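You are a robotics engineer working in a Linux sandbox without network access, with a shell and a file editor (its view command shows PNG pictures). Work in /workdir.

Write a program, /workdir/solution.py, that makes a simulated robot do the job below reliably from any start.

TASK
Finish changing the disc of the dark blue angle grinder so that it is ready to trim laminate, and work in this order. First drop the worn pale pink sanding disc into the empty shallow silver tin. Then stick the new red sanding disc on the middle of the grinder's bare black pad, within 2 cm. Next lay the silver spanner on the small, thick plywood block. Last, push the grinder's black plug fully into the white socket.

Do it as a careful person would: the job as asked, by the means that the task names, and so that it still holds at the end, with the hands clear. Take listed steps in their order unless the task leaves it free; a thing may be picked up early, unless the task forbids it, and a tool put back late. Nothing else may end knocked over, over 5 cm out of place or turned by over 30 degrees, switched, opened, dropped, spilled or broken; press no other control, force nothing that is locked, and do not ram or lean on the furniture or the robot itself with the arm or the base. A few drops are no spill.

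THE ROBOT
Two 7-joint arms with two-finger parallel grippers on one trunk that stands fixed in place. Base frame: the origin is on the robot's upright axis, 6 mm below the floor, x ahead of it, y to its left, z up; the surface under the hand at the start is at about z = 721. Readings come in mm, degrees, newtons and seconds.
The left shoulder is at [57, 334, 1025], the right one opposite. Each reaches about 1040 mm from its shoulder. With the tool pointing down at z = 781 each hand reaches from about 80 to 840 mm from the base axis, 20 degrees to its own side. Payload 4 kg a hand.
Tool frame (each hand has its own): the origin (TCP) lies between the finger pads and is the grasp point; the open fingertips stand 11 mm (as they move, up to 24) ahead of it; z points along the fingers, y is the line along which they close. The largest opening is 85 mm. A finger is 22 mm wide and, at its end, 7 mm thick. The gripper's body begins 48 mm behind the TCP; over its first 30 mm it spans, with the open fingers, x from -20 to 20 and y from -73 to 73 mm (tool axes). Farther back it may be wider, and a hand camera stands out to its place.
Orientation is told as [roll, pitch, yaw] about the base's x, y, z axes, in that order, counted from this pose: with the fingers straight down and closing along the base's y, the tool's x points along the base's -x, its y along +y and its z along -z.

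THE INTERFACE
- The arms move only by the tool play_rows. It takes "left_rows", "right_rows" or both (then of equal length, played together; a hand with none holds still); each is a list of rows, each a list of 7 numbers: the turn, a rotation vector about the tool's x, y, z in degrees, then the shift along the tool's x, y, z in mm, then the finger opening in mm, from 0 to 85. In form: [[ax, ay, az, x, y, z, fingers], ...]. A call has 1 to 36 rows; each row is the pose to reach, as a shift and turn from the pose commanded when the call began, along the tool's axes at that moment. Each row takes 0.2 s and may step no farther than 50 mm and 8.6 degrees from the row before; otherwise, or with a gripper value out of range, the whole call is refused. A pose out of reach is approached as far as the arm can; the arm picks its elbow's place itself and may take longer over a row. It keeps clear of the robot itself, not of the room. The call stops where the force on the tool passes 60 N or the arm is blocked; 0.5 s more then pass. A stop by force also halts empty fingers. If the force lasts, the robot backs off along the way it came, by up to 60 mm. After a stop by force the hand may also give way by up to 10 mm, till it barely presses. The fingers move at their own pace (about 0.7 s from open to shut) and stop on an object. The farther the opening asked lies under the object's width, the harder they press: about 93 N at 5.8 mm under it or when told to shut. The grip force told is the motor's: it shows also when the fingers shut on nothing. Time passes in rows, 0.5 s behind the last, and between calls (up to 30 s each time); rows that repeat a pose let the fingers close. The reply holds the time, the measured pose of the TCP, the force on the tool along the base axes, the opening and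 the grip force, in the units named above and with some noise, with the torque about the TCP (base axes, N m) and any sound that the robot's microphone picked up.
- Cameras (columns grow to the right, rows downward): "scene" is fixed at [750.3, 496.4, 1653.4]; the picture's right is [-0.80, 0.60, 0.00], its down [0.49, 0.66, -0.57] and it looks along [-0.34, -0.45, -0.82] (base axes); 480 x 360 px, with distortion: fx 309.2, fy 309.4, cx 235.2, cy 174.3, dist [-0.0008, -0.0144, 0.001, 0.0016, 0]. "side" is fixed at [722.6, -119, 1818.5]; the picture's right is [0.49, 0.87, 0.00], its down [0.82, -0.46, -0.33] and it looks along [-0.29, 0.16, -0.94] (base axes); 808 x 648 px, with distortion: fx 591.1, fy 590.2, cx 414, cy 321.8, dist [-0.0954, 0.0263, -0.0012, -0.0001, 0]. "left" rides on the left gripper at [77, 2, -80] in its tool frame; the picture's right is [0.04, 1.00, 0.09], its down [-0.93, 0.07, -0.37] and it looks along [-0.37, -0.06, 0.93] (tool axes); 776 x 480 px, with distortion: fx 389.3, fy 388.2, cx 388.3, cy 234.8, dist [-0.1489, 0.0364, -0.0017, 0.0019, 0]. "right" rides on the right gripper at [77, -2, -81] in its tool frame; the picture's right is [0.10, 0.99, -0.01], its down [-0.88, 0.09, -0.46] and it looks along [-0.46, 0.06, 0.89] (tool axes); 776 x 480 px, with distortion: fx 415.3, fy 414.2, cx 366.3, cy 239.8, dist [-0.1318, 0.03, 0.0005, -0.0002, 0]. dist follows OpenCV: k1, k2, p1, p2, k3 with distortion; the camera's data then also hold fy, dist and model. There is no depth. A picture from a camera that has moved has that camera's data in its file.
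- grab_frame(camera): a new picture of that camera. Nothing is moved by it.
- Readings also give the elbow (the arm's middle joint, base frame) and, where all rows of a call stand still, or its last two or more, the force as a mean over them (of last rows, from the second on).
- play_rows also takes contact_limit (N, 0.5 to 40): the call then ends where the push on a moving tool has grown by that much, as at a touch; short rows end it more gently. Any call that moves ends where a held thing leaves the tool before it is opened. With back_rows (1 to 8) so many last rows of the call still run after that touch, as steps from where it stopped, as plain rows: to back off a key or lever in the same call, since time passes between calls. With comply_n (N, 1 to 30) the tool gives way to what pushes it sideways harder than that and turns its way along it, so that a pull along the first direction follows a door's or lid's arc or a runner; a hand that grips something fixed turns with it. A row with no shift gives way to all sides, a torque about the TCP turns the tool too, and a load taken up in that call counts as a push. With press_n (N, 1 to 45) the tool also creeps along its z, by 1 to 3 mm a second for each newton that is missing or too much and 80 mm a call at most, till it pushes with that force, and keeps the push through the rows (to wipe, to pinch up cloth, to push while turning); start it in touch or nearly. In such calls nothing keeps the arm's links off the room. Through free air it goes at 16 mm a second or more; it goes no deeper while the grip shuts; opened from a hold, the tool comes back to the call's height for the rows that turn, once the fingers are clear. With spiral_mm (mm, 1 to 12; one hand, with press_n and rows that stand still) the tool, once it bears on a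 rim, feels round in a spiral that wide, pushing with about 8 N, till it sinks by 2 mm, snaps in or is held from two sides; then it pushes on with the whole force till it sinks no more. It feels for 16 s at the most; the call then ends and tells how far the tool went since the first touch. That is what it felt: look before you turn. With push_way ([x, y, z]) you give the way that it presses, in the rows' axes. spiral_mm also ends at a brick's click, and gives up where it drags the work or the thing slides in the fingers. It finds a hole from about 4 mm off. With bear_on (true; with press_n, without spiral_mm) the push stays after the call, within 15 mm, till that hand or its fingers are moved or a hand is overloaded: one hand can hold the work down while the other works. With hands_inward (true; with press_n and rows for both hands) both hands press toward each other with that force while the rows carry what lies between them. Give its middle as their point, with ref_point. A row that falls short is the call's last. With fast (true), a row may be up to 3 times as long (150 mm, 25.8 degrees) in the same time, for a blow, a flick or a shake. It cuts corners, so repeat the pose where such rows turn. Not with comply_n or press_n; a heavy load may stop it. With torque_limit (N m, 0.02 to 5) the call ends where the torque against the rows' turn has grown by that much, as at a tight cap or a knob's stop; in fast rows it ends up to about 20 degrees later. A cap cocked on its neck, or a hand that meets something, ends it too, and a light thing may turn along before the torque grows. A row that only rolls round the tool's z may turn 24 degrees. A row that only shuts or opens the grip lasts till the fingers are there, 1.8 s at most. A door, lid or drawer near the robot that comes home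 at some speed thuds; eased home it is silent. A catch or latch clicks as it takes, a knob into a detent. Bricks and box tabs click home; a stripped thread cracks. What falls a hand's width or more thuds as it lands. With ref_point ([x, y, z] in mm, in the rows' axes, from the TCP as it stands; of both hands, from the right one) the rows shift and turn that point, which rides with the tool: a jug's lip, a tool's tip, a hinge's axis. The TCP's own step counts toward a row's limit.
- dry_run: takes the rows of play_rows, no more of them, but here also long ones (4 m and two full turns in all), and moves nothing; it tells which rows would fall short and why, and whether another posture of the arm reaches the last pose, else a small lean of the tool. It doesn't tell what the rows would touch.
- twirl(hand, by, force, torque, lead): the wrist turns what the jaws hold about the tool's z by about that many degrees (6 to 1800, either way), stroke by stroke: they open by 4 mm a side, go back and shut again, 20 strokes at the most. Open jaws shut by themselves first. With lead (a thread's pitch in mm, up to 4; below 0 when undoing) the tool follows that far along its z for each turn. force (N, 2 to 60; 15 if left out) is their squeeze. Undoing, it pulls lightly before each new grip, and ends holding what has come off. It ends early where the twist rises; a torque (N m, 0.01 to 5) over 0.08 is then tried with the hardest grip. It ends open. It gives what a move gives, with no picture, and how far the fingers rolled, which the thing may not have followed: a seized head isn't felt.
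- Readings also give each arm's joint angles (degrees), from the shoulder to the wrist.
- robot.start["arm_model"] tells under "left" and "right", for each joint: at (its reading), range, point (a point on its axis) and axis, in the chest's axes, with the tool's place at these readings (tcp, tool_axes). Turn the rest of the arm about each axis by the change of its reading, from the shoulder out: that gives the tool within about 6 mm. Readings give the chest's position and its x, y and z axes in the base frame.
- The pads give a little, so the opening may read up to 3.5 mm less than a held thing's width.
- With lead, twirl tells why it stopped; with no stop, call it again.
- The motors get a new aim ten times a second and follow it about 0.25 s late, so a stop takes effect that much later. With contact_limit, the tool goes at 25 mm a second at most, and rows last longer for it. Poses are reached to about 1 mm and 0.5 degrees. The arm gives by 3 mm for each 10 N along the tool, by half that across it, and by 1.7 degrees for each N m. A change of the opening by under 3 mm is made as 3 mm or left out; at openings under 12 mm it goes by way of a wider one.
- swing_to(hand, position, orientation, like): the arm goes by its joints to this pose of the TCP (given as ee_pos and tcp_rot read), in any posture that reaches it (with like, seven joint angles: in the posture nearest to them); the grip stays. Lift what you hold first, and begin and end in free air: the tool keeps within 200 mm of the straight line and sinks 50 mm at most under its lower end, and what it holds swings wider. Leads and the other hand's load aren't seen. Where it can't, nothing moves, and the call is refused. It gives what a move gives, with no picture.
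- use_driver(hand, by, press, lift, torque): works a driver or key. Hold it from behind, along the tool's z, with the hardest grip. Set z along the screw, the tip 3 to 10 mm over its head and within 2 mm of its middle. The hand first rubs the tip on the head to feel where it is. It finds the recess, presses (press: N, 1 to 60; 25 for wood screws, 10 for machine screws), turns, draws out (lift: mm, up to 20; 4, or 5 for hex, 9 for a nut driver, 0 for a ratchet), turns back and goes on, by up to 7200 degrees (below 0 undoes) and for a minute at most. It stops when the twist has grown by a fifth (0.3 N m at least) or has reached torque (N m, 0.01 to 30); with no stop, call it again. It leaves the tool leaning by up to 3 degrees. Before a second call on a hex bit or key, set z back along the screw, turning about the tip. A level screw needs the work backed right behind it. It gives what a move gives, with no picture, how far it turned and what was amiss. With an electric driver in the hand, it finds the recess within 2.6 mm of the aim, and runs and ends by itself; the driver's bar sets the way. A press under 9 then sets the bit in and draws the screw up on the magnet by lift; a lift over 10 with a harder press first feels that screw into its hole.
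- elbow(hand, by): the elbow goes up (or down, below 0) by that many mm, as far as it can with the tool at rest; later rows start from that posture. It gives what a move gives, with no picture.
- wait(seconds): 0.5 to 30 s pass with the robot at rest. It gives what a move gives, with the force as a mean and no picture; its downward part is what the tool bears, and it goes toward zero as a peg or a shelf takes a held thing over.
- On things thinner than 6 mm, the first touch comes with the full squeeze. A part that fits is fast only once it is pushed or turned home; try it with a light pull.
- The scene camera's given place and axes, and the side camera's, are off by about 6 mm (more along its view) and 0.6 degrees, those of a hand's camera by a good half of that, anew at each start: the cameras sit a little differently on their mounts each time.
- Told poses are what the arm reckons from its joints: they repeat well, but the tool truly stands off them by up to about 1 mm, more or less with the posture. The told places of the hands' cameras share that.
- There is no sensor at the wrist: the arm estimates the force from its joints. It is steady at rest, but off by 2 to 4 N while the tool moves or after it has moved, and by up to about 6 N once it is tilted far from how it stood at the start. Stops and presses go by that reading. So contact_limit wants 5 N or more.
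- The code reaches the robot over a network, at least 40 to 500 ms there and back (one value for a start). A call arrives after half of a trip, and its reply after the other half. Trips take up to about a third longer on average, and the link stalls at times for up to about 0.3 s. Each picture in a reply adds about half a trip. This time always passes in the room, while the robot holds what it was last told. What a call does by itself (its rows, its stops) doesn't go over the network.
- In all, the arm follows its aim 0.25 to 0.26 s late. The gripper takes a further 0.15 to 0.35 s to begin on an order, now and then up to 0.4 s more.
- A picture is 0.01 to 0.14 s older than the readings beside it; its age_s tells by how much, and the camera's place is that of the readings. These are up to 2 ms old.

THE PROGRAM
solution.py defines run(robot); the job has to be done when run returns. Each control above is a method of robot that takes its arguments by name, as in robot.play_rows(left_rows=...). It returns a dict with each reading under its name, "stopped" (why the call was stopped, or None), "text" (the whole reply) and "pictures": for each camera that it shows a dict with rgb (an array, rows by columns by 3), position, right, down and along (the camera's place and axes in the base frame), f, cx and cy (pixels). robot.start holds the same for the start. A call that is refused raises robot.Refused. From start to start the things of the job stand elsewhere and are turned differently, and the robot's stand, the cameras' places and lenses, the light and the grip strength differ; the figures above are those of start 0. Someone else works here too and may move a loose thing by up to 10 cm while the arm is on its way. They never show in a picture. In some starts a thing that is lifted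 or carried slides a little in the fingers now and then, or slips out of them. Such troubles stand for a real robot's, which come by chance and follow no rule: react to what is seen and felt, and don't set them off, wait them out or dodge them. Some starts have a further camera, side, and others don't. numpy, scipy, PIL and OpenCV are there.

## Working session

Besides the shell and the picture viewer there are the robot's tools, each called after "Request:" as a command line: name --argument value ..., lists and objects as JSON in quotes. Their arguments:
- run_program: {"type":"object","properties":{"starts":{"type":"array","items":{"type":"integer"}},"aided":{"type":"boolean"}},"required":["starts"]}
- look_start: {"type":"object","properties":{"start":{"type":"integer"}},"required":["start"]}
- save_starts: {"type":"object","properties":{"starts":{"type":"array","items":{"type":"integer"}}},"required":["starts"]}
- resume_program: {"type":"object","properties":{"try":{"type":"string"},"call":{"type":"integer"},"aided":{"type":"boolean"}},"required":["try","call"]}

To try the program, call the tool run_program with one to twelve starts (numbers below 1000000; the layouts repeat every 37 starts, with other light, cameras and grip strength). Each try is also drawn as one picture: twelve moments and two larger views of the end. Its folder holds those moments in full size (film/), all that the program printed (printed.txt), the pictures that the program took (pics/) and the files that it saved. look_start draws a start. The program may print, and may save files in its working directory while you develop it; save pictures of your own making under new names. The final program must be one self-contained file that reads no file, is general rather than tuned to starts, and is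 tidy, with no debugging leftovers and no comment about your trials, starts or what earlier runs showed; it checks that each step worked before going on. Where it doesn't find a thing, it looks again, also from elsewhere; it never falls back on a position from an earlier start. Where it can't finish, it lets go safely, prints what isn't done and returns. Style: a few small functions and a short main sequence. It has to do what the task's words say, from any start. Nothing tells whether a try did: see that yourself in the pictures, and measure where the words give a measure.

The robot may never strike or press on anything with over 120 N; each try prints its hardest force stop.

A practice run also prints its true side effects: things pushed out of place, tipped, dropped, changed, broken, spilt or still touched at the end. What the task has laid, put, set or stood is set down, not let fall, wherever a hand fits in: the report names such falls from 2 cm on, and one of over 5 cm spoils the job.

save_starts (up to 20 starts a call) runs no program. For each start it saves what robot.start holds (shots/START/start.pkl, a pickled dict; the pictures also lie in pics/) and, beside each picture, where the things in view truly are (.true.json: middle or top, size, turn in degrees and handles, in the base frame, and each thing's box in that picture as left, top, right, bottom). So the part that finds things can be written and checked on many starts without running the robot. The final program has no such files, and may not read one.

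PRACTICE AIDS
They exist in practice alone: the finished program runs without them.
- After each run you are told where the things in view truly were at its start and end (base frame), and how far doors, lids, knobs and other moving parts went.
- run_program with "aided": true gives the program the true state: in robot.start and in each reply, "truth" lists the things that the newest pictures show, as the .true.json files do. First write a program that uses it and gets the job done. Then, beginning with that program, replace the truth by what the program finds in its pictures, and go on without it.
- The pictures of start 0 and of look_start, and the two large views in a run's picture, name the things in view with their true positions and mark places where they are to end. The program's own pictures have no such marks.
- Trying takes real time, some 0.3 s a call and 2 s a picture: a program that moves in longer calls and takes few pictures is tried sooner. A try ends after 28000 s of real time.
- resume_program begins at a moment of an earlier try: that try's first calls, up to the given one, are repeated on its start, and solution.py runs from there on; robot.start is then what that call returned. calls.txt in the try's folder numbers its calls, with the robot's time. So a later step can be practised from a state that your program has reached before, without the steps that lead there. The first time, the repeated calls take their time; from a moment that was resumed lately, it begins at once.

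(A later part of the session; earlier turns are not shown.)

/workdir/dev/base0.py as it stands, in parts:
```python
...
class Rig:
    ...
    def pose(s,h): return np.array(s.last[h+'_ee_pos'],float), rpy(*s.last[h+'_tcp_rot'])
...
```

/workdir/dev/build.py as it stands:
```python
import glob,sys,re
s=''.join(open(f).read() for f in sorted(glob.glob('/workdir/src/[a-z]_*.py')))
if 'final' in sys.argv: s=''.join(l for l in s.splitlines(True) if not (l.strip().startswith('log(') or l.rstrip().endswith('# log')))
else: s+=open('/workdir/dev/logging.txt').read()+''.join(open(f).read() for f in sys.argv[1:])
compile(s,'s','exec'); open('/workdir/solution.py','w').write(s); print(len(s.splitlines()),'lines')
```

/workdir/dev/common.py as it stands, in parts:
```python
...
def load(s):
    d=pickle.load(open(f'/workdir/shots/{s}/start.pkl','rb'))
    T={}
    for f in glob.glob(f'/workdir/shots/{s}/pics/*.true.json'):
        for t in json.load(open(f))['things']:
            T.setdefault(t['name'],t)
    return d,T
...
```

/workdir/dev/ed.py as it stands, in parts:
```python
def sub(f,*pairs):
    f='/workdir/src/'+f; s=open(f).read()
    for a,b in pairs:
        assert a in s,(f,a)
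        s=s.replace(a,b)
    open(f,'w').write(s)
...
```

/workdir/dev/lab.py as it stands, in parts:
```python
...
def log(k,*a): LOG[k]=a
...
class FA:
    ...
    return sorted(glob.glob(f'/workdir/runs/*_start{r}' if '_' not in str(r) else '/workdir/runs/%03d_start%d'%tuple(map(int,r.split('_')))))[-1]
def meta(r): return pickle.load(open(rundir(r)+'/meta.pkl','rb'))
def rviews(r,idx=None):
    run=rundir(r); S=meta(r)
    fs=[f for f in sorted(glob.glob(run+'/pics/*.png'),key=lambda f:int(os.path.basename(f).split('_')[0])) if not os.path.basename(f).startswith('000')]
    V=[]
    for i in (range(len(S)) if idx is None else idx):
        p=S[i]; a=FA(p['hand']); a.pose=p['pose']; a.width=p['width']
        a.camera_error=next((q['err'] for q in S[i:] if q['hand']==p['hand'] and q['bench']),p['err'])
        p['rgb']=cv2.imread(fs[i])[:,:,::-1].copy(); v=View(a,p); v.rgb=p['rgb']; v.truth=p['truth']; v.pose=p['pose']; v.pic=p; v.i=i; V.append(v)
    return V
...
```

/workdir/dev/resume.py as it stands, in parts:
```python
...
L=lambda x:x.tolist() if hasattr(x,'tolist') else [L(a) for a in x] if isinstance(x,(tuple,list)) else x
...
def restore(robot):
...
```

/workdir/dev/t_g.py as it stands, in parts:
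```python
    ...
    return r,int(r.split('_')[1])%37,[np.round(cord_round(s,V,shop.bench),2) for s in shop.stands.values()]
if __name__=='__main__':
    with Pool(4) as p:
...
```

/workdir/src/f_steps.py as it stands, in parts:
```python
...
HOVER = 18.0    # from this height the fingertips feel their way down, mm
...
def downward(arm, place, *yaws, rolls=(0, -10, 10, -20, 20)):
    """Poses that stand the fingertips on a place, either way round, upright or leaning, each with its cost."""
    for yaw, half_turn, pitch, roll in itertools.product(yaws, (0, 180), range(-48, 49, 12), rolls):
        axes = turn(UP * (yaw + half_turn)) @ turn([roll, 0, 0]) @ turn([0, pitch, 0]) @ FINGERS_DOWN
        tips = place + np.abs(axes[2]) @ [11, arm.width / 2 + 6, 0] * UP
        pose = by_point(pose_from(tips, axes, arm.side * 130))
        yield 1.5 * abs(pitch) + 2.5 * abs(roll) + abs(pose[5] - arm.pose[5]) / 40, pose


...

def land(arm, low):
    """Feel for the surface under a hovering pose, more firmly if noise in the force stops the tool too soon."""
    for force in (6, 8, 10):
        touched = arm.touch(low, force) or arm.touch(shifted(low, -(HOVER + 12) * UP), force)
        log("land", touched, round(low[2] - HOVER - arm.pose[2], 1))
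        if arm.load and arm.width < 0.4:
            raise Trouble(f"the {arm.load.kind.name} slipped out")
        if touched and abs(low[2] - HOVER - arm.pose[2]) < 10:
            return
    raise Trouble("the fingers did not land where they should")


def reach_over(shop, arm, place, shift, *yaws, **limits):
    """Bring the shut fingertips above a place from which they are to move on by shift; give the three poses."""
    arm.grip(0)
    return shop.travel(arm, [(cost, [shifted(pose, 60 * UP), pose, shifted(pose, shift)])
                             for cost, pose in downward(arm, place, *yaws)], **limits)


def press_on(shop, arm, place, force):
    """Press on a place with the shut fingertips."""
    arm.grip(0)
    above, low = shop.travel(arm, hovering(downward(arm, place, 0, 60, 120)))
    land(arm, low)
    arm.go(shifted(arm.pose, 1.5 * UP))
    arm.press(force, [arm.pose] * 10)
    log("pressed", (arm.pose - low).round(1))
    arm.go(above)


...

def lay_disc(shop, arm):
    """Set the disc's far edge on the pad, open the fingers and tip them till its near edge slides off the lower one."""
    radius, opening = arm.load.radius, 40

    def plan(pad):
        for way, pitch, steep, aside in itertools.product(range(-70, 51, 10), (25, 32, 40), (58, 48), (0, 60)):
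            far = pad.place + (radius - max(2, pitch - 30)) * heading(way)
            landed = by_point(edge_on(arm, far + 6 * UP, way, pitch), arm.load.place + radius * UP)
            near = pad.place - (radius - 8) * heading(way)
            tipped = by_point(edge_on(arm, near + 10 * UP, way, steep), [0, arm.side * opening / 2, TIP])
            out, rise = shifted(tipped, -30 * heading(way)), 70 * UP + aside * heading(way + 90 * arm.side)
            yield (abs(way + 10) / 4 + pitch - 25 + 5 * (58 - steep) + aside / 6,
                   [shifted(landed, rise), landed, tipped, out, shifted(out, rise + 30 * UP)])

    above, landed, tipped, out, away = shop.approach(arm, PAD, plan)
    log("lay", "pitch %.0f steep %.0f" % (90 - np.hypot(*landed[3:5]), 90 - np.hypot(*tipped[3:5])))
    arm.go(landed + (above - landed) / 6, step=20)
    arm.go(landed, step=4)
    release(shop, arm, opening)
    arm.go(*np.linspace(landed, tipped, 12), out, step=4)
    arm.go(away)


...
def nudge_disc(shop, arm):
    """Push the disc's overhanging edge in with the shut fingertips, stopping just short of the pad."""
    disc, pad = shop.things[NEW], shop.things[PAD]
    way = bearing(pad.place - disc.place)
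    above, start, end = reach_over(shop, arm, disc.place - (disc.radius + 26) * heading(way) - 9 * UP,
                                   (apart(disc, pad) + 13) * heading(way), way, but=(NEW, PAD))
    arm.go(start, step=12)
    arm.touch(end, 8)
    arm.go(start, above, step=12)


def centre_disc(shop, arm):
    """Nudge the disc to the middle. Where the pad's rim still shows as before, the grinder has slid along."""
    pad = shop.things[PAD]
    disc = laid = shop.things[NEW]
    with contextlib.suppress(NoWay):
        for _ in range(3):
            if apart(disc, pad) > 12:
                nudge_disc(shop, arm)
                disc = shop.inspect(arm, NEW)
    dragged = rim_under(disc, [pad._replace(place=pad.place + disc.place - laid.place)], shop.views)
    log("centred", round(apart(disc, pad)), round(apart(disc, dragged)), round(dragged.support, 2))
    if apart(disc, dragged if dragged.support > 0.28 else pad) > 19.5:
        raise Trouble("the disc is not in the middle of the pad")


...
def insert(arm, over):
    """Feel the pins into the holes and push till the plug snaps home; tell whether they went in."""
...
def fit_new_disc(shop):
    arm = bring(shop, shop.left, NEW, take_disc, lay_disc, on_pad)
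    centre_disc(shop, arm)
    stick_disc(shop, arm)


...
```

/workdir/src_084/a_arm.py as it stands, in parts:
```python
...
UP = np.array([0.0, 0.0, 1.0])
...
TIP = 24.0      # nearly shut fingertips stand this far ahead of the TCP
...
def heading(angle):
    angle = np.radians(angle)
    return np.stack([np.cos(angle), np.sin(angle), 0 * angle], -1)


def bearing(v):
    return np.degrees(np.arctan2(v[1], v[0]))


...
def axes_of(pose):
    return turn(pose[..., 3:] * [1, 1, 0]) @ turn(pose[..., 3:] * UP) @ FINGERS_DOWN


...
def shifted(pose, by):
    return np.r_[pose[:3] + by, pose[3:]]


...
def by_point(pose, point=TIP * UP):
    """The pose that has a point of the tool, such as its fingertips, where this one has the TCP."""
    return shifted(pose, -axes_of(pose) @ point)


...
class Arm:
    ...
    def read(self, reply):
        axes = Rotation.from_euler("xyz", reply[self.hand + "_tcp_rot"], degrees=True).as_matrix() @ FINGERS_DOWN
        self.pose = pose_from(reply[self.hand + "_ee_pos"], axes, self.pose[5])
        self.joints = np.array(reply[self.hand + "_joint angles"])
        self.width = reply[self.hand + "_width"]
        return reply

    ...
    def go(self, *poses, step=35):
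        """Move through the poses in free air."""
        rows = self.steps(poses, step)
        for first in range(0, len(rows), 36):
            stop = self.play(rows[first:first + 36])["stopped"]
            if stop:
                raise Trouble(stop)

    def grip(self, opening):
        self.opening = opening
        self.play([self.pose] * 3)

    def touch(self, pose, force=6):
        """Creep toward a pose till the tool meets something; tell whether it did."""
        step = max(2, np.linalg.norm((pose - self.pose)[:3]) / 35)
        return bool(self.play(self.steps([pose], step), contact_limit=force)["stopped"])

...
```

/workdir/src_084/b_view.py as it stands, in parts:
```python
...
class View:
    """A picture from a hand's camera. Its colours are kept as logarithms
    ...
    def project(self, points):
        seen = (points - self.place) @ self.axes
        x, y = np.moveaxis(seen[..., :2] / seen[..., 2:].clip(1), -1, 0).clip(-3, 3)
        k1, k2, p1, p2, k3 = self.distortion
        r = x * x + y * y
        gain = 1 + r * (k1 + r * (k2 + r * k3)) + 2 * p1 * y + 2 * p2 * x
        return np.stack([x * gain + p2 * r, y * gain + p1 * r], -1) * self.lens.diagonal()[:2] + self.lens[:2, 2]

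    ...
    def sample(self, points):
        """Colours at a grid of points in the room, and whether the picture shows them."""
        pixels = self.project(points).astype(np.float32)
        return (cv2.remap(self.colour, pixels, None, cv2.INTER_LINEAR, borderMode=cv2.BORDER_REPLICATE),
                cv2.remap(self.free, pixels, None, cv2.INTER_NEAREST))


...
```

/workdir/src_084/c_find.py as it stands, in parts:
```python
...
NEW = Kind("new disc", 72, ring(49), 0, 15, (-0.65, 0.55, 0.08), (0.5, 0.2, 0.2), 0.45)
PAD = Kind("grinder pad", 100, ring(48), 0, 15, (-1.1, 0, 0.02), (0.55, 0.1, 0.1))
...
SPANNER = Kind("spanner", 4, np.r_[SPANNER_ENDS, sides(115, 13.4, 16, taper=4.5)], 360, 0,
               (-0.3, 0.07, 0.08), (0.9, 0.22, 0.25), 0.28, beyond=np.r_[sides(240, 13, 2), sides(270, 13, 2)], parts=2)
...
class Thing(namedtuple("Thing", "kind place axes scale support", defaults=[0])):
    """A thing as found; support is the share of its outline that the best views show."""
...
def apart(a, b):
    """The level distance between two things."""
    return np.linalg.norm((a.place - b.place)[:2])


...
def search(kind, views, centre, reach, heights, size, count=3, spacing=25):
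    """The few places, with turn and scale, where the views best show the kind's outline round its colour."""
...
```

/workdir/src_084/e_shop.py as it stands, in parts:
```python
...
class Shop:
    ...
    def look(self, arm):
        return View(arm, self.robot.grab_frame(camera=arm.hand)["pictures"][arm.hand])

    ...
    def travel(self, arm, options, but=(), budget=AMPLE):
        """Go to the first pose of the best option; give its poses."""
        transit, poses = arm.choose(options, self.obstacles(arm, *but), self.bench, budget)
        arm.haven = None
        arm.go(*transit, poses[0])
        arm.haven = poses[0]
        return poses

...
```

View /tmp/a.png

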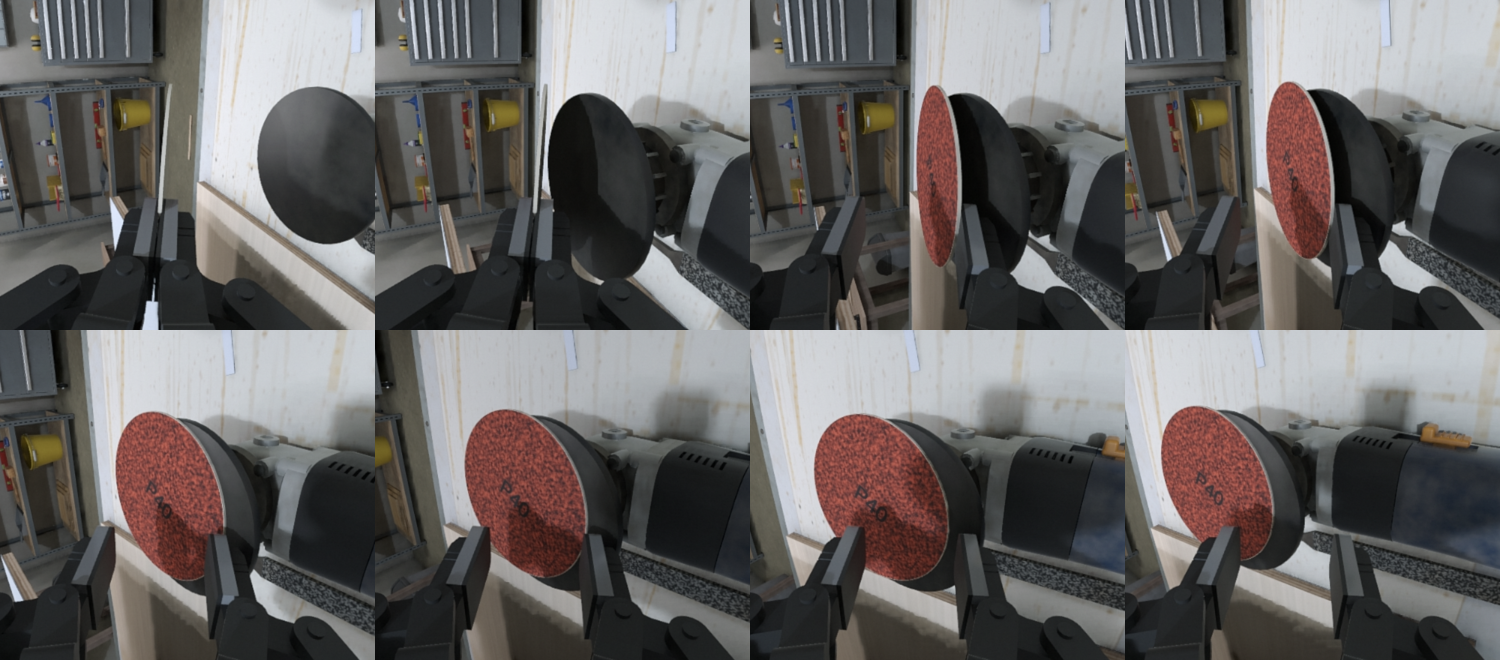

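```bash
cd /workdir/dev && cp /tmp/body.txt /tmp/lay_body.txt && cat > /tmp/body.txt <<'E'

def run(robot):
    shop = restore(robot); arm = L = shop.left
    def show(tag):
        robot.grab_frame(camera="left"); print(tag, by_point(L.pose, -TIP * UP)[:3].round())
    pad = shop.things[PAD]
    disc = shop.things[NEW] = shop.things[NEW]._replace(place=np.array([765.2, 283.4, 822.1]), axes=np.eye(3))
    way = bearing(pad.place - disc.place)
    above, start, end = reach_over(shop, arm, disc.place - (disc.radius + 26) * heading(way) - 9 * UP,
                                   (apart(disc, pad) + 13) * heading(way), way, but=(NEW, PAD))
    arm.go(start, step=12); print(start.round()); show("start")
    for p in np.linspace(start, end, 6)[2:]:
        arm.touch(p, 8); show("nudge")
    arm.go((start + end) / 2, step=12); show("back"); arm.go(start, step=12); show("back"); arm.go(above, step=12); show("up")
E
python3 resume.py 95_228 34 /tmp/body.txt
```

```text
1405 lines
```

Request:
resume_program --try "095_start228" --call 104

```text
start 228: the program ran to its end; ended at 253 s after 18 calls; force stops 0; side effects: none; picture: runs/097_start228/film.png
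truly, at the start (base frame, mm): used sanding disc middle [540.0, -166.0, 839.0], turned 85.0 degrees; shallow tin middle [783.0, -145.0, 750.0], turned -10.0 degrees; new coarse disc middle [548.0, 21.0, 793.0], turned 85.0 degrees; grinder pad face top [750.0, 287.0, 822.0], turned 85.0 degrees; spanner middle [648.0, -81.0, 729.0], turned -104.0 degrees; plywood block middle [518.0, 165.0, 734.0], turned 39.0 degrees; grinder plug middle [422.0, -293.0, 746.0], turned -14.0 degrees; socket middle [376.0, -444.0, 756.0], turned 85.0 degrees; glue spreader middle [710.0, 124.0, 972.0], turned 163.0 degrees; wood stain tin middle [560.0, -163.0, 782.0], turned 85.0 degrees; claw hammer middle [543.0, -461.0, 739.0], turned 92.0 degrees; laminate chip middle [635.0, -364.0, 726.0], turned -168.0 degrees; amber screw tub middle [707.0, -307.0, 763.0], turned 129.0 degrees; small wax polish tin middle [548.0, 21.0, 759.0], turned 85.0 degrees; cut-off glue bottle middle [710.0, 124.0, 848.0], turned 138.0 degrees; grinder cord middle [440.0, 202.0, 733.0]
truly, at the end (base frame, mm): 
[827. 268. 839.  -6. -23. 166.]
start [837. 265. 817.]
nudge [826. 269. 817.]
nudge [820. 269. 818.]
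nudge [814. 271. 818.]
nudge [811. 271. 818.]
back [820. 270. 817.]
back [837. 265. 818.]
up [836. 266. 877.]
```

```bash
cd /workdir/dev && cat > strip.py <<'E'
import cv2,glob,sys,numpy as np
d=sorted(glob.glob('/workdir/runs/*'))[-1]
fs=sorted(glob.glob(d+'/pics/*left.png'))[1:]; y0,y1,x0,x1=map(int,sys.argv[1:5]); c=int(sys.argv[5]); w=int(sys.argv[6])
T=[cv2.resize(cv2.imread(f)[y0:y1,x0:x1],(w,w*(y1-y0)//(x1-x0))) for f in fs]; T+=[0*T[0]]*(-len(T)%c)
cv2.imwrite('/tmp/a.png',np.vstack([np.hstack(T[i:i+c]) for i in range(0,len(T),c)])); print(d,len(fs))
E
python3 strip.py 130 480 200 620 4 330
```

```text
/workdir/runs/097_start228 8
```

View /tmp/a.png

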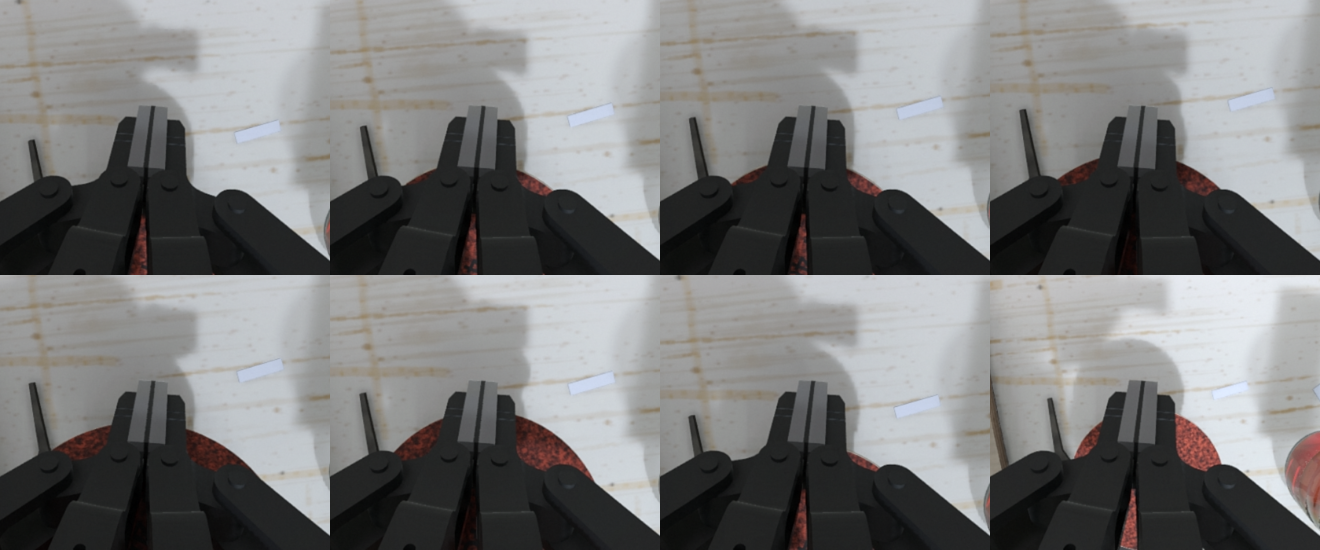

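```bash
cd /workdir/dev && cat lab.py | head -30; sed -n '/^class View/,/def without/p' ../src/b_view.py; cat > hold.py <<'E'
from lab import *
import re
R=[]
for f in sorted(glob.glob('/workdir/runs/0[2-9]*/log.txt')):
    s=open(f,errors='ignore').read()
    m=re.search(r' p(\d+) stayed grinder pad[^\n]*\n(?:(?!stayed).)*?on pad \[([^\]]*)\]',s,re.S)
    if not m or int(m[1])<20: continue
    d=os.path.dirname(f); S=pickle.load(open(d+'/meta.pkl','rb')); i=int(m[1])-1; p=S[i]
    fs=[x for x in sorted(glob.glob(d+'/pics/*.png')) if not os.path.basename(x).startswith('000')]
    way=np.radians(p['pose'][5]-90); o=np.array(m[2].split(),float)
    R.append((o[0]*np.cos(way)+o[1]*np.sin(way),-o[0]*np.sin(way)+o[1]*np.cos(way),d.split('/')[-1][1:].replace('_start','_'),dict(p,rgb=cv2.imread(fs[i])[:,:,::-1].copy())))
R.sort(key=lambda r:r[0]); pickle.dump(R,open('/tmp/hold.pkl','wb'))
print(' '.join('%s:%+.0f'%(r[2],r[0]) for r in R))
E
python3 hold.py
```

```text
from common import *
import sys,time
np.set_printoptions(suppress=True,linewidth=200,precision=2)
LOG={}
def log(k,*a): LOG[k]=a
for f in sorted(glob.glob('/workdir/src/[a-z]_*.py')): exec(compile(open(f).read(),f,'exec'))
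class FA:
    def __init__(s,h): s.hand=h; s.camera_error=np.zeros(6)
def ids(): return [int(a) for a in sys.argv[1:] if a.isdigit()] or sorted(int(os.path.basename(f)[:-4]) for f in glob.glob('/workdir/data/*.pkl'))
def data(s,cal=True):
    S=pickle.load(open(f'/workdir/data/{s}.pkl','rb')); arms={h:FA(h) for h in('left','right')}; V=[]
    cf=f'/workdir/data/{s}.cal'; c=pickle.load(open(cf,'rb')) if cal and os.path.exists(cf) else None
    for p in S:
        a=arms[p['hand']]; a.pose=p['pose']; a.width=p['width']; p['rgb']=cv2.imdecode(p['png'],1)
        if c: a.camera_error=c[p['hand']]
        v=View(a,p); v.tag=p['tag']; v.rgb=p['rgb']; v.truth=p['truth']; v.pose=p['pose']; v.pic=p; V.append(v)
    sv=[v for v in V if v.tag=='survey']
    if not c:
        z=calibrate(sv,list(arms.values())); c={h:a.camera_error for h,a in arms.items()}; c['z']=z; pickle.dump(c,open(cf,'wb'))
        for v in V: v.correct(v.arm.camera_error)
    return sv,V,sv[-1].truth,c['z']
def top(t): return np.array(t['top'] if 'top' in t else [*t['centre'][:2],t['foot_top_z'][1]],float)
def posts(T,z,skip=()):
    P=[]
    for n in ('used sanding disc','new coarse disc','shallow tin','wood stain tin','small wax polish tin','cut-off glue bottle'):
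        if n in T and n not in skip: t=T[n]; P.append([*t['centre'][:2],t['foot_top_z'][0],t['foot_top_z'][1],t['size'][0]/2+3])
    return P
def draw(v,f,half=55,out=240,rgb=None):
    u,w=v.project(f.place); h=half*v.lens[0,0]/((f.place-v.place)@v.axes[:,2]); k=out/(2*h)
    im=cv2.warpAffine(v.rgb,np.array([[k,0,out/2-k*u],[0,k,out/2-k*w]]),(out,out),flags=cv2.INTER_CUBIC)
class View:
    """A picture from a hand's camera. Its colours are kept as logarithms
    against the white of the bench: lightness, redness and yellowness."""

    def __init__(self, arm, picture):
        self.arm = arm
        fx, fy = picture["f"], picture.get("fy", picture["f"])
        self.lens = np.array([[fx, 0, picture["cx"]], [0, fy, picture["cy"]], [0, 0, 1]])
        self.distortion = np.array(picture.get("dist", np.zeros(5)), float)
        self.told = np.array(picture["position"]), np.c_[picture["right"], picture["down"], picture["along"]]
        self.correct(arm.camera_error)
        self.grey = cv2.cvtColor(picture["rgb"], cv2.COLOR_RGB2GRAY)
        self.free = np.pad(np.ones_like(self.grey, np.float32)[3:-3, 3:-3], 3)
        self.hide_gripper(arm)
        logs = np.log(cv2.GaussianBlur(picture["rgb"].astype(np.float32), (0, 0), 0.7) + 15)
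        unclipped = (self.free > 0) & (picture["rgb"].max(2) < 250)
        white = np.median(logs[unclipped & (self.grey >= np.percentile(self.grey[unclipped], 75))], 0)
        logs = np.minimum(logs - white, np.log(np.float32(270)) - white.max())
        self.colour = logs @ np.float32([[1 / 3, 1, 0], [1 / 3, -1, 1], [1 / 3, 0, -1]])

    def correct(self, error):
        place, axes = self.told
        self.place, self.axes = place + axes @ error[:3], axes @ turn(error[3:])

    def hide_gripper(self, arm):
        jaw = arm.width / 2
        tip = np.interp(arm.width, [40, 65, WIDE], [TIP, 20, 11]) + 5
        for side in (1, -1):
            outline = [(jaw - 4, tip), (jaw + 14, tip), (78, -45), (78, -62), (0, -62), (jaw - 4, -30)]
            corners = np.array([[x, side * y, z] for y, z in outline for x in (-17, 17)])
            self.hide(arm.pose[:3] + corners @ axes_of(arm.pose).T)

    def hide(self, corners):
        cv2.fillConvexPoly(self.free, cv2.convexHull(self.project(corners).astype(np.int32)), 0)

    def without(self, posts):
34_91:-28 20_53:-17 51_120:-17 74_171:-16 34_92:-14 95_246:-13 51_119:-12 23_40:-10 29_86:-9 51_122:-8 73_122:-7 20_40:-7 74_164:-6 34_77:-6 54_134:-6 51_111:-5 51_117:-5 73_91:-5 34_75:-4 38_100:-4 38_108:-4 95_226:-4 95_227:-4 51_112:-3 74_162:-3 38_110:-3 74_170:-2 20_67:-2 23_42:-2 51_114:-2 29_87:-2 20_42:-2 29_74:-2 29_82:-2 51_116:-2 95_223:-2 29_75:-2 38_135:-2 54_127:-2 34_98:-2 54_123:-1 64_144:-1 34_95:-1 38_104:-1 34_93:-1 51_115:-1 34_89:-1 95_221:-1 38_103:-1 34_94:-1 29_40:-1 38_107:-1 74_165:-0 34_99:-0 38_102:+0 29_84:+0 74_167:+1 34_90:+1 80_188:+1 51_113:+1 74_169:+2 64_146:+2 74_161:+2 74_160:+2 23_48:+2 38_106:+2 95_224:+2 74_166:+3 95_222:+3 29_78:+3 23_67:+4 95_213:+4 29_88:+4 38_105:+4 74_163:+4 20_60:+4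 74_168:+5 38_109:+5 64_145:+5 23_60:+5 20_46:+5 95_216:+5 73_145:+7 73_181:+7 95_217:+7 23_59:+8 29_81:+9 29_80:+10 38_101:+11 51_118:+12 29_76:+14 34_76:+14 95_228:+15 51_121:+15 95_229:+18
```

```bash
cd /workdir/dev && cat > hold2.py <<'E'
from lab import *
R=pickle.load(open('/tmp/hold.pkl','rb'))
def rect(p,k=5):
    a=FA('left'); a.pose=p['pose']; a.width=p['width']; a.camera_error=p['err']; v=View(a,p)
    z,y=np.meshgrid(np.arange(36,-18,-1/k),np.arange(-10,10,1/k),indexing='ij')
    uv=v.project(a.pose[:3]+np.stack([11+0*y,y,z],-1)@axes_of(a.pose).T).astype(np.float32)
    return cv2.remap(p['rgb'],uv[...,0],uv[...,1],cv2.INTER_CUBIC)
if __name__=='__main__':
    sel=R[:8]+R[42:49]+R[49:55]+R[-9:]; T=[]
    for o,l,n,p in sel:
        t=(255*(rect(p)[:,:,::-1]/255.)**.6).astype(np.uint8).copy()
        for z in(24,10,-4): cv2.line(t,(0,(36-z)*5),(12,(36-z)*5),(0,255,0),1)
        cv2.putText(t,n,(1,248),0,.42,(0,255,255),1); cv2.putText(t,'%+.0f'%o,(1,264),0,.5,(0,255,255),1); T.append(t)
    cv2.imwrite('/tmp/a.png',np.vstack([np.hstack(T[:15]),np.hstack(T[15:])]))
E
python3 hold2.py
```

```text
(no output)
```

View /tmp/a.png

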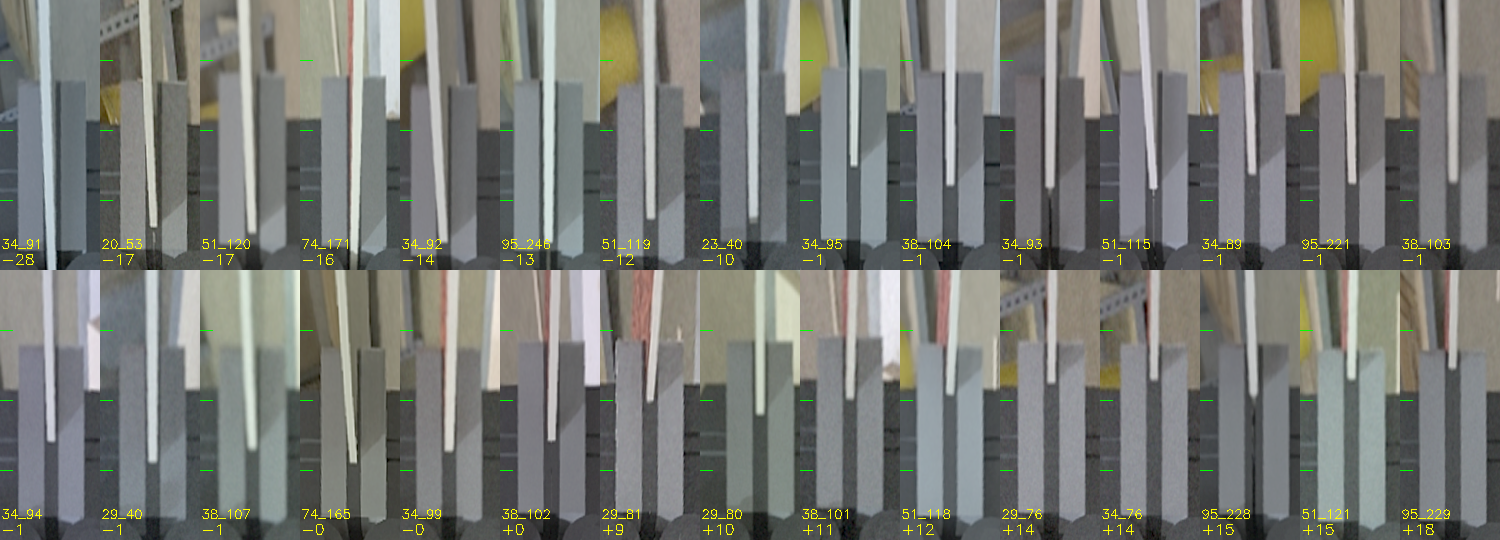

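```bash
cd /workdir/dev && sed -n '/def without/,/^def /p' ../src/b_view.py | grep -A7 "def " | sed -n '8,40p'
```

```text
        return view
--
    def project(self, points):
        seen = (points - self.place) @ self.axes
        x, y = np.moveaxis(seen[..., :2] / seen[..., 2:].clip(1), -1, 0).clip(-3, 3)
        k1, k2, p1, p2, k3 = self.distortion
        r = x * x + y * y
        gain = 1 + r * (k1 + r * (k2 + r * k3)) + 2 * p1 * y + 2 * p2 * x
        return np.stack([x * gain + p2 * r, y * gain + p1 * r], -1) * self.lens.diagonal()[:2] + self.lens[:2, 2]

    def rays(self, pixels):
        flat = cv2.undistortPointsIter(np.reshape(pixels, (-1, 1, 2)).astype(float), self.lens, self.distortion,
                                       None, None, (cv2.TERM_CRITERIA_COUNT, 20, 0))[:, 0]
        return unit(np.c_[flat, np.ones(len(flat))] @ self.axes.T)

    def sample(self, points):
        """Colours at a grid of points in the room, and whether the picture shows them."""
        pixels = self.project(points).astype(np.float32)
        return (cv2.remap(self.colour, pixels, None, cv2.INTER_LINEAR, borderMode=cv2.BORDER_REPLICATE),
                cv2.remap(self.free, pixels, None, cv2.INTER_NEAREST))


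def crossing(view_a, pixels_a, view_b, pixels_b):
```

```bash
cd /workdir/dev && cat > hold3.py <<'E'
from lab import *
R=pickle.load(open('/tmp/hold.pkl','rb')); X=[]
for o,l,n,p in R:
    a=FA('left'); a.pose=p['pose']; a.width=p['width']; a.camera_error=p['err']; v=View(a,p)
    z,y=np.mgrid[19:-25:-.5,-7:7:.25]
    light=v.sample(a.pose[:3]+np.stack([11+0*y,y,z],-1)@axes_of(a.pose).T)[0][...,0]
    ridge=(light[:,10:-10]-np.maximum(light[:,:-20],light[:,20:])).max(1)
    k=np.cumsum(ridge-0.25).argmax(); end=z[k,0]
    ld=p['arms']['left'][2]; r=49*ld[2]; assumed=ld[0][2]-r
    X.append((o,end-assumed,np.median(ridge[:k+1]),ridge[k+3:].max() if k<84 else 0,np.median(ridge[k+3:]) if k<84 else 0,n))
A=np.array([x[:5] for x in X]); print('on',np.percentile(A[:,2],[0,5,50]),'off max',np.percentile(A[:,3],[50,95,100]),'off med',np.percentile(A[:,4],[50,100]))
print(np.polyfit(A[:,1],A[:,0],1)); res=A[:,0]-A[:,1]; print('res',np.percentile(res,[0,5,25,50,75,95,100]),'before',np.percentile(A[:,0],[0,5,25,50,75,95,100]))
print([(x[5],round(x[0]),round(x[1])) for x,q in zip(X,res) if abs(q-np.median(res))>4 or abs(x[0])>12])
E
python3 hold3.py
```

```text
on [0.28 0.35 0.64] off max [0.53 0.72 0.93] off med [0.15 0.24]
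[0.44 1.31]
res [-7.15 -5.15 -3.03 -0.2  10.36 18.46 20.15] before [-27.73 -13.38  -3.13  -1.16   3.68  12.54  17.92]
[('34_91', -28, -21), ('20_53', -17, -20), ('51_120', -17, -19), ('74_171', -16, -15), ('34_92', -14, -14), ('95_246', -13, -19), ('23_40', -10, -5), ('29_86', -9, -13), ('51_122', -8, -4), ('73_122', -7, -20), ('74_164', -6, -15), ('34_77', -6, -2), ('54_134', -6, -22), ('51_111', -5, 1), ('73_91', -5, -10), ('34_75', -4, -12), ('38_100', -4, -11), ('38_108', -4, -14), ('51_112', -3, 2), ('74_162', -3, -12), ('20_67', -2, -12), ('23_42', -2, 2), ('29_74', -2, -13), ('29_82', -2, -11), ('51_116', -2, 3), ('95_223', -2, -12), ('29_75', -2, -12), ('38_135', -2, -20), ('54_127', -2, -18), ('54_123', -1, -14), ('34_95', -1, 5), ('34_93', -1, -21), ('34_89', -1, -12), ('34_99', 0, -11), ('29_84', 0, -15), ('74_169', 2, -13), ('74_161', 2, -11), ('74_160', 2, -15), ('38_106', 2, -12), ('74_166', 3, -11), ('95_213', 4, -13), ('29_88', 4, -12), ('23_60', 5, -14), ('20_46', 5, -15), ('95_216', 5, -12), ('73_181', 7, -12), ('23_59', 8, -5), ('29_81', 9, -11), ('38_101', 11, 15), ('29_76', 14, 18), ('34_76', 14, 19), ('95_228', 15, 16), ('51_121', 15, 19), ('95_229', 18, 21)]
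```

```bash
cd /workdir/dev && for v in "ndimage.white_tophat(light,(1,13)).max(1)|0.22" "light.max(1)-np.percentile(light,65,axis=1)|0.22" "light.max(1)-np.percentile(light,65,axis=1)|ridge[:4].mean()/2" "ndimage.white_tophat(light,(1,13)).max(1)|ridge.max()*.4"; do echo "$v"; python3 - "$v" <<'E'
import sys,re
a,b=sys.argv[1].split('|'); sys.argv=sys.argv[:1]; sys.path.insert(0,'.')
s=open('hold3.py').read()
s=re.sub(r'ridge=\(light.*',lambda m:'ridge='+a,s).replace('ridge-0.25','ridge-'+b).replace(' or abs(x[0])>12','').replace('>4','>5.5')
exec(s)
E
done
```

```text
ndimage.white_tophat(light,(1,13)).max(1)|0.22
on [0.47 0.65 0.89] off max [0.49 0.78 1.68] off med [0.06 0.17]
[0.51 0.41]
res [-6.05 -4.73 -2.76 -1.24  1.11 18.55 27.35] before [-27.73 -13.38  -3.13  -1.16   3.68  12.54  17.92]
[('74_171', -16, -22), ('95_246', -13, -22), ('51_122', -8, -23), ('73_122', -7, -20), ('73_91', -5, -23), ('95_226', -4, -19), ('20_67', -2, -22), ('29_87', -2, -20), ('34_93', -1, -21), ('34_90', 1, -23), ('74_161', 2, -3), ('23_67', 4, -20), ('20_60', 4, -23), ('73_181', 7, 2), ('23_59', 8, -2)]
light.max(1)-np.percentile(light,65,axis=1)|0.22
on [0.41 0.46 0.63] off max [0.72 0.87 0.92] off med [0.07 0.14]
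[ 0.93 -2.01]
res [-9.3  -6.47 -3.83 -2.5  -0.98  2.32 10.15] before [-27.73 -13.38  -3.13  -1.16   3.68  12.54  17.92]
[('20_53', -17, -8), ('95_226', -4, -12), ('51_115', -1, -11), ('73_181', 7, 2), ('23_59', 8, 3)]
light.max(1)-np.percentile(light,65,axis=1)|ridge[:4].mean()/2
on [0.41 0.46 0.63] off max [0.72 0.88 0.92] off med [0.07 0.17]
[ 1.03 -2.69]
res [-9.3  -6.66 -4.09 -2.56 -1.17  1.19  4.97] before [-27.73 -13.38  -3.13  -1.16   3.68  12.54  17.92]
[('34_91', -28, -19), ('20_53', -17, -8), ('51_120', -17, -8), ('73_181', 7, 3), ('23_59', 8, 3)]
ndimage.white_tophat(light,(1,13)).max(1)|ridge.max()*.4
on [0.56 0.68 0.93] off max [0.54 1.03 1.68] off med [0.08 0.5 ]
[ 0.95 -1.81]
res [-9.3  -6.02 -3.33 -2.02 -0.61  2.82  5.97] before [-27.73 -13.38  -3.13  -1.16   3.68  12.54  17.92]
[('20_53', -17, -8), ('51_120', -17, -9), ('74_171', -16, -22), ('95_246', -13, -18), ('73_181', 7, 2), ('23_59', 8, 2)]
```

```bash
cd /workdir/dev && cp -r ../src ../src_095 && python3 - <<'E'
from ed import *
sub('f_steps.py',('''def lay_disc(shop, arm):
''','''def disc_creep(arm, view):
    """How far the held disc has crept out of the fingers, by where its pale edge ends between them."""
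    z, y = np.mgrid[19:-23:-0.5, -7:7:0.25]
    colours, _ = view.sample(arm.pose[:3] + np.stack([11 + 0 * y, y, z], -1) @ axes_of(arm.pose).T)
    gleam = colours[..., 0].max(1) - np.percentile(colours[..., 0], 65, axis=1)
    edge = z[np.cumsum(gleam - 0.28).argmax(), 0] - 2
    return edge + arm.load.radius - arm.load.place[2]


def lay_disc(shop, arm):
'''),('''    arm.go(landed + (above - landed) / 6, step=20)
''','''    back = -disc_creep(arm, shop.look(arm)) * axes_of(landed)[:, 2]
    log("creep", back.round(1))
    landed, tipped = shifted(landed, back), shifted(tipped, back * [1, 1, 0])
    arm.go(landed + (above - landed) / 6, step=20)
'''))
E
cat > hold4.py <<'E'
from lab import *
R=pickle.load(open('/tmp/hold.pkl','rb')); X=[]
for o,l,n,p in R:
    a=FA('left'); a.pose=p['pose']; a.width=p['width']; a.camera_error=p['err']; v=View(a,p)
    a.load=Thing(NEW,*p['arms']['left'][2]); X.append((o,disc_creep(a,v),l))
A=np.array(X); res=A[:,0]-A[:,1]; print(np.percentile(res,[0,5,25,50,75,95,100]),np.percentile(A[:,2],[0,5,25,50,75,95,100]))
print([(r[2],*np.round(x).tolist()) for r,x,q in zip(R,X,res) if abs(q)>5 or abs(x[2])>6])
E
python3 hold4.py; grep -n "downward(\|reach_over(" ../src/*.py
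```

```text
[-7.3  -4.66 -2.06 -0.56  0.83  3.19  6.97] [-2.8  -2.1  -0.75 -0.    0.67  1.39 19.56]
[('34_91', -28.0, -22.0, -3.0), ('20_53', -17.0, -10.0, -2.0), ('51_120', -17.0, -10.0, 0.0), ('51_119', -12.0, -7.0, 1.0), ('73_122', -7.0, -2.0, -1.0), ('73_181', 7.0, 0.0, 20.0), ('23_59', 8.0, 1.0, 1.0)]
../src/f_steps.py:14:def downward(arm, place, *yaws, rolls=(0, -10, 10, -20, 20)):
../src/f_steps.py:39:def reach_over(shop, arm, place, shift, *yaws, **limits):
../src/f_steps.py:43:                             for cost, pose in downward(arm, place, *yaws)], **limits)
../src/f_steps.py:49:    above, low = shop.travel(arm, hovering(downward(arm, place, 0, 60, 120)))
../src/f_steps.py:177:    above, start, end = reach_over(shop, arm, disc.place - (disc.radius + 26) * heading(way) - 9 * UP,
../src/f_steps.py:241:            above, low, _ = reach_over(shop, arm, start + (HOVER - SPANNER.height) * UP, far * heading(way),
../src/f_steps.py:258:                yield from hovering(downward(arm, spot, bearing(spanner.axes[:, 0]), rolls=(0, -3, 3)), abs(along))
```

```bash
cd /workdir/dev && python3 - <<'E'
from ed import *
s=open('../src/f_steps.py').read()
a=s.index('def reach_over('); b=s.index('def press_on(')
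sub('f_steps.py',(s[a:b],''),
('def downward(arm, place, *yaws, rolls=','def downward(arm, place, *yaws, pitches=range(-48, 49, 12), rolls='),
('itertools.product(yaws, (0, 180), range(-48, 49, 12), rolls)','itertools.product(yaws, (0, 180), pitches, rolls)'),
('''def land(arm, low):
''','''def sweeping(choices, shift):
    return [(cost, [shifted(pose, 60 * UP), pose, shifted(pose, shift)]) for cost, pose in choices]


def land(arm, low):
'''),
('''    """Push the disc's overhanging edge in with the shut fingertips, stopping just short of the pad."""
''','''    """Push the disc's overhanging edge in with the shut fingertips, stopping just short of the pad.
    Their side stays upright, since a slanting one would tip the disc up."""
'''),
('''    above, start, end = reach_over(shop, arm, disc.place - (disc.radius + 26) * heading(way) - 9 * UP,
                                   (apart(disc, pad) + 13) * heading(way), way, but=(NEW, PAD))
''','''    arm.grip(0)
    beside = downward(arm, disc.place - (disc.radius + 26) * heading(way) - 9 * UP, way, pitches=[0])
    above, start, end = shop.travel(arm, sweeping(beside, (apart(disc, pad) + 13) * heading(way)), but=(NEW, PAD))
'''),
('            if apart(disc, pad) > 12:\n','            if 15 < apart(disc, pad) < pad.radius:\n'),
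('''        with contextlib.suppress(NoWay):
            above, low, _ = reach_over(shop, arm, start + (HOVER - SPANNER.height) * UP, far * heading(way),
                                       way, way + 90, budget=shop.spanner_budget + gain - 30)
''','''        arm.grip(0)
        sweeps = sweeping(downward(arm, start + (HOVER - SPANNER.height) * UP, way, way + 90), far * heading(way))
        with contextlib.suppress(NoWay):
            above, low, _ = shop.travel(arm, sweeps, budget=shop.spanner_budget + gain - 30)
'''))
E
cat > /tmp/body.txt <<'E'

def run(robot):
    shop = restore(robot)
    fit_new_disc(shop)
    print("".join(l[14:90] for l in open("log.txt") if any(w in l for w in ("creep", "on pad", "pressed", "click", "thud"))))
E
grep -a -B2 "stayed grinder pad" ../runs/095_start246/log.txt ../runs/034_start91/log.txt | cut -c1-100; python3 resume.py 95_229 31 /tmp/body.txt
```

```text
../runs/095_start246/log.txt-  206 c90 p31 choose left [ 652.  386. 1020.  -11.  -64.   80.] cost 13
../runs/095_start246/log.txt-  218 c93 p31    load [696.  377.5 998.3] w 1.5
../runs/095_start246/log.txt:  218 c93 p32 stayed grinder pad [ 2.  -0.1] 0.77
--
../runs/034_start91/log.txt-  203 c89 p31 choose left [680. 360. 927. -11. -64.  80.] cost 49 gap 7 
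../runs/034_start91/log.txt-  211 c91 p31    load [721.  353.1 906.4] w 1.2
../runs/034_start91/log.txt:  211 c91 p32 stayed grinder pad [1.6 1.4] 0.88
1408 lines
```

Request:
resume_program --try "095_start229" --call 94

```text
start 229: the program ran to its end; ended at 257 s after 22 calls; force stops 0; side effects: none; picture: runs/098_start229/film.png
truly, at the start (base frame, mm): used sanding disc middle [538.0, -132.0, 814.0], turned 94.0 degrees; shallow tin middle [771.0, -134.0, 727.0], turned 3.0 degrees; new coarse disc middle [516.0, 48.0, 766.0], turned 94.0 degrees; grinder pad face top [668.0, 332.0, 797.0], turned 94.0 degrees; spanner middle [701.0, 16.0, 707.0], turned -135.0 degrees; plywood block middle [478.0, 222.0, 711.0], turned -168.0 degrees; grinder plug middle [476.0, -287.0, 724.0], turned -87.0 degrees; socket middle [424.0, -423.0, 732.0], turned 94.0 degrees; glue spreader middle [701.0, 212.0, 941.0], turned 116.0 degrees; cut-off glue bottle middle [701.0, 212.0, 822.0], turned 91.0 degrees; grinder pad middle [668.0, 332.0, 791.0], turned to 0.0 degrees (shut 0.0, open 360.0); grinder switch middle [580.0, 295.0, 731.0], slid to 0.0 (shut 0.0, open 10.0); wood stain tin middle [556.0, -126.0, 758.0], turned 94.0 degrees; small wax polish tin middle [516.0, 48.0, 735.0], turned 94.0 degrees; claw hammer middle [584.0, -413.0, 717.0], turned 101.0 degrees; angle grinder middle [557.0, 324.0, 737.0], turned 4.0 degrees
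truly, at the end (base frame, mm): used sanding disc middle [774.0, -133.0, 708.0], turned 45.0 degrees; shallow tin middle [771.0, -134.0, 727.0], turned 3.0 degrees; new coarse disc middle [669.0, 333.0, 797.0], turned 154.0 degrees; grinder pad face top [668.0, 332.0, 797.0], turned 94.0 degrees; spanner middle [701.0, 16.0, 707.0], turned -135.0 degrees; plywood block middle [478.0, 222.0, 711.0], turned -168.0 degrees; grinder plug middle [476.0, -287.0, 724.0], turned -87.0 degrees; socket middle [424.0, -423.0, 732.0], turned 94.0 degrees; grinder pad middle [668.0, 332.0, 791.0], turned to 0.1 degrees (shut 0.0, open 360.0); glue spreader middle [701.0, 212.0, 941.0], turned 116.0 degrees; cut-off glue bottle middle [701.0, 212.0, 822.0], turned 91.0 degrees; angle grinder middle [557.0, 324.0, 737.0], turned 4.0 degrees; grinder switch middle [580.0, 295.0, 731.0], slid to 0.0 (shut 0.0, open 10.0); flat file middle [599.0, 402.0, 706.0], turned -173.0 degrees; laminate chip middle [738.0, 260.0, 704.0], turned 147.0 degrees; laminate chip middle [718.0, 165.0, 704.0], turned 160.0 degrees
truly, parts that move: grinder pad turns from 0 (shut) to 360 (open) degrees: 0 at the start, 0 to 0.1 on the way, 0.1 at the end; grinder switch slides from 0 (shut) to 10 (open) mm: 0 at the start, 0 to 0 on the way, 0 at the end
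eep [-16.6   2.9   7.9]
n pad [-0.   0.5  3.5]
ressed [  0.3   0.8 -19.7   0.1  -0.2  -0.1]
```

```bash
cd /workdir/dev && python3 resume.py 34_91 31 /tmp/body.txt
```

```text
1408 lines
```

Request:
resume_program --try "034_start91" --call 91

```text
start 91: the program ran to its end; ended at 278 s after 23 calls; force stops 0; side effects: none; picture: runs/099_start91/film.png
truly, at the start (base frame, mm): used sanding disc middle [535.0, -111.0, 830.0], turned 88.0 degrees; shallow tin middle [789.0, 7.0, 740.0], turned -125.0 degrees; new coarse disc middle [532.0, 77.0, 784.0], turned 88.0 degrees; grinder pad face top [720.0, 355.0, 812.0], turned 88.0 degrees; spanner middle [637.0, -6.0, 719.0], turned 94.0 degrees; plywood block middle [439.0, 229.0, 724.0], turned 90.0 degrees; grinder plug middle [439.0, -66.0, 736.0], turned 179.0 degrees; socket middle [386.0, -400.0, 746.0], turned 88.0 degrees; glue spreader middle [726.0, 231.0, 969.0], turned 122.0 degrees; wood stain tin middle [555.0, -107.0, 772.0], turned 88.0 degrees; cut-off glue bottle middle [726.0, 231.0, 842.0], turned 97.0 degrees; claw hammer middle [554.0, -407.0, 730.0], turned 95.0 degrees; small wax polish tin middle [532.0, 77.0, 750.0], turned 88.0 degrees; grinder switch middle [625.0, 326.0, 744.0], slid to 0.0 (shut 0.0, open 11.0); grinder cord middle [411.0, 313.0, 718.0]; angle grinder middle [604.0, 359.0, 751.0], turned -2.0 degrees
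truly, at the end (base frame, mm): 
truly, parts that move: grinder switch slides from 0 (shut) to 11 (open) mm: 0 at the start, 0 to 0 on the way, 0 at the end; grinder pad turns from 0 (shut) to 360 (open) degrees: 0 at the start, 0 to 0 on the way, 0 at the end
eep [19.3 -3.4 -9.1]
n pad [ 4.2 -4.5  3.3]
ressed [  0.4  -0.1 -18.7  -0.1  -0.3  -0.1]
```

```bash
cd /workdir/dev && python3 resume.py 95_246 31 /tmp/body.txt
```

```text
1408 lines
```

Request:
resume_program --try "095_start246" --call 93

```text
start 246: the program ran to its end; ended at 284 s after 23 calls; force stops 0; side effects: none; picture: runs/100_start246/film.png
truly, at the start (base frame, mm): used sanding disc middle [495.0, -133.0, 921.0], turned 89.0 degrees; shallow tin middle [733.0, -150.0, 823.0], turned 5.0 degrees; new coarse disc middle [491.0, 73.0, 870.0], turned 89.0 degrees; grinder pad face top [694.0, 379.0, 902.0], turned 89.0 degrees; spanner middle [734.0, 49.0, 800.0], turned -60.0 degrees; plywood block middle [410.0, 222.0, 805.0], turned 160.0 degrees; grinder plug middle [409.0, -185.0, 819.0], turned -179.0 degrees; socket middle [336.0, -451.0, 831.0], turned 89.0 degrees; glue spreader middle [622.0, 193.0, 1083.0], turned 96.0 degrees; cut-off glue bottle middle [622.0, 193.0, 939.0], turned 71.0 degrees; wood stain tin middle [518.0, -128.0, 858.0], turned 89.0 degrees; small wax polish tin middle [491.0, 73.0, 833.0], turned 89.0 degrees; grinder cord middle [342.0, 309.0, 801.0]; grinder switch middle [590.0, 346.0, 828.0], slid to 0.0 (shut 0.0, open 12.0); claw hammer middle [518.0, -457.0, 813.0], turned 95.0 degrees; angle grinder middle [567.0, 382.0, 835.0], turned -1.0 degrees
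truly, at the end (base frame, mm): used sanding disc middle [731.0, -150.0, 801.0], turned 119.0 degrees; shallow tin middle [733.0, -150.0, 823.0], turned 5.0 degrees; new coarse disc middle [696.0, 379.0, 903.0], turned 40.0 degrees; grinder pad face top [694.0, 379.0, 902.0], turned 89.0 degrees; spanner middle [734.0, 49.0, 800.0], turned -60.0 degrees; plywood block middle [410.0, 222.0, 805.0], turned 160.0 degrees; grinder plug middle [409.0, -185.0, 819.0], turned -179.0 degrees; socket middle [336.0, -451.0, 831.0], turned 89.0 degrees; grinder pad middle [694.0, 379.0, 896.0], turned to 0.1 degrees (shut 0.0, open 360.0); angle grinder middle [567.0, 382.0, 835.0], turned -1.0 degrees; grinder switch middle [590.0, 346.0, 828.0], slid to 0.0 (shut 0.0, open 12.0); glue spreader middle [622.0, 193.0, 1083.0], turned 96.0 degrees; cut-off glue bottle middle [622.0, 193.0, 939.0], turned 71.0 degrees; flat file middle [636.0, 459.0, 799.0], turned 171.0 degrees; laminate chip middle [763.0, 291.0, 797.0], turned 138.0 degrees; laminate chip middle [744.0, 208.0, 797.0], turned -121.0 degrees
truly, parts that move: grinder switch slides from 0 (shut) to 12 (open) mm: 0 at the start, 0 to 0 on the way, 0 at the end; grinder pad turns from 0 (shut) to 360 (open) degrees: 0 at the start, 0 to 0.1 on the way, 0.1 at the end
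eep [12.9 -2.3 -6.1]
n pad [ 1.9 -0.2  2.3]
ressed [  0.6   0.2 -18.    0.1  -0.3  -0.1]
```

```bash
cd /workdir && python3 dev/build.py final && cp solution.py final_f.py && rm -rf src_101 && cp -r src src_101 && awk 'length>120' solution.py | wc -l; grep -n "log(\|reach_over\|debug" solution.py | grep -v "np.log"; python3 -m pyflakes solution.py 2>&1 | head -3; diff final_e.py solution.py | grep -c '^[<>]'
```

```text
1328 lines
0
python3.13: No module named pyflakes
50
```

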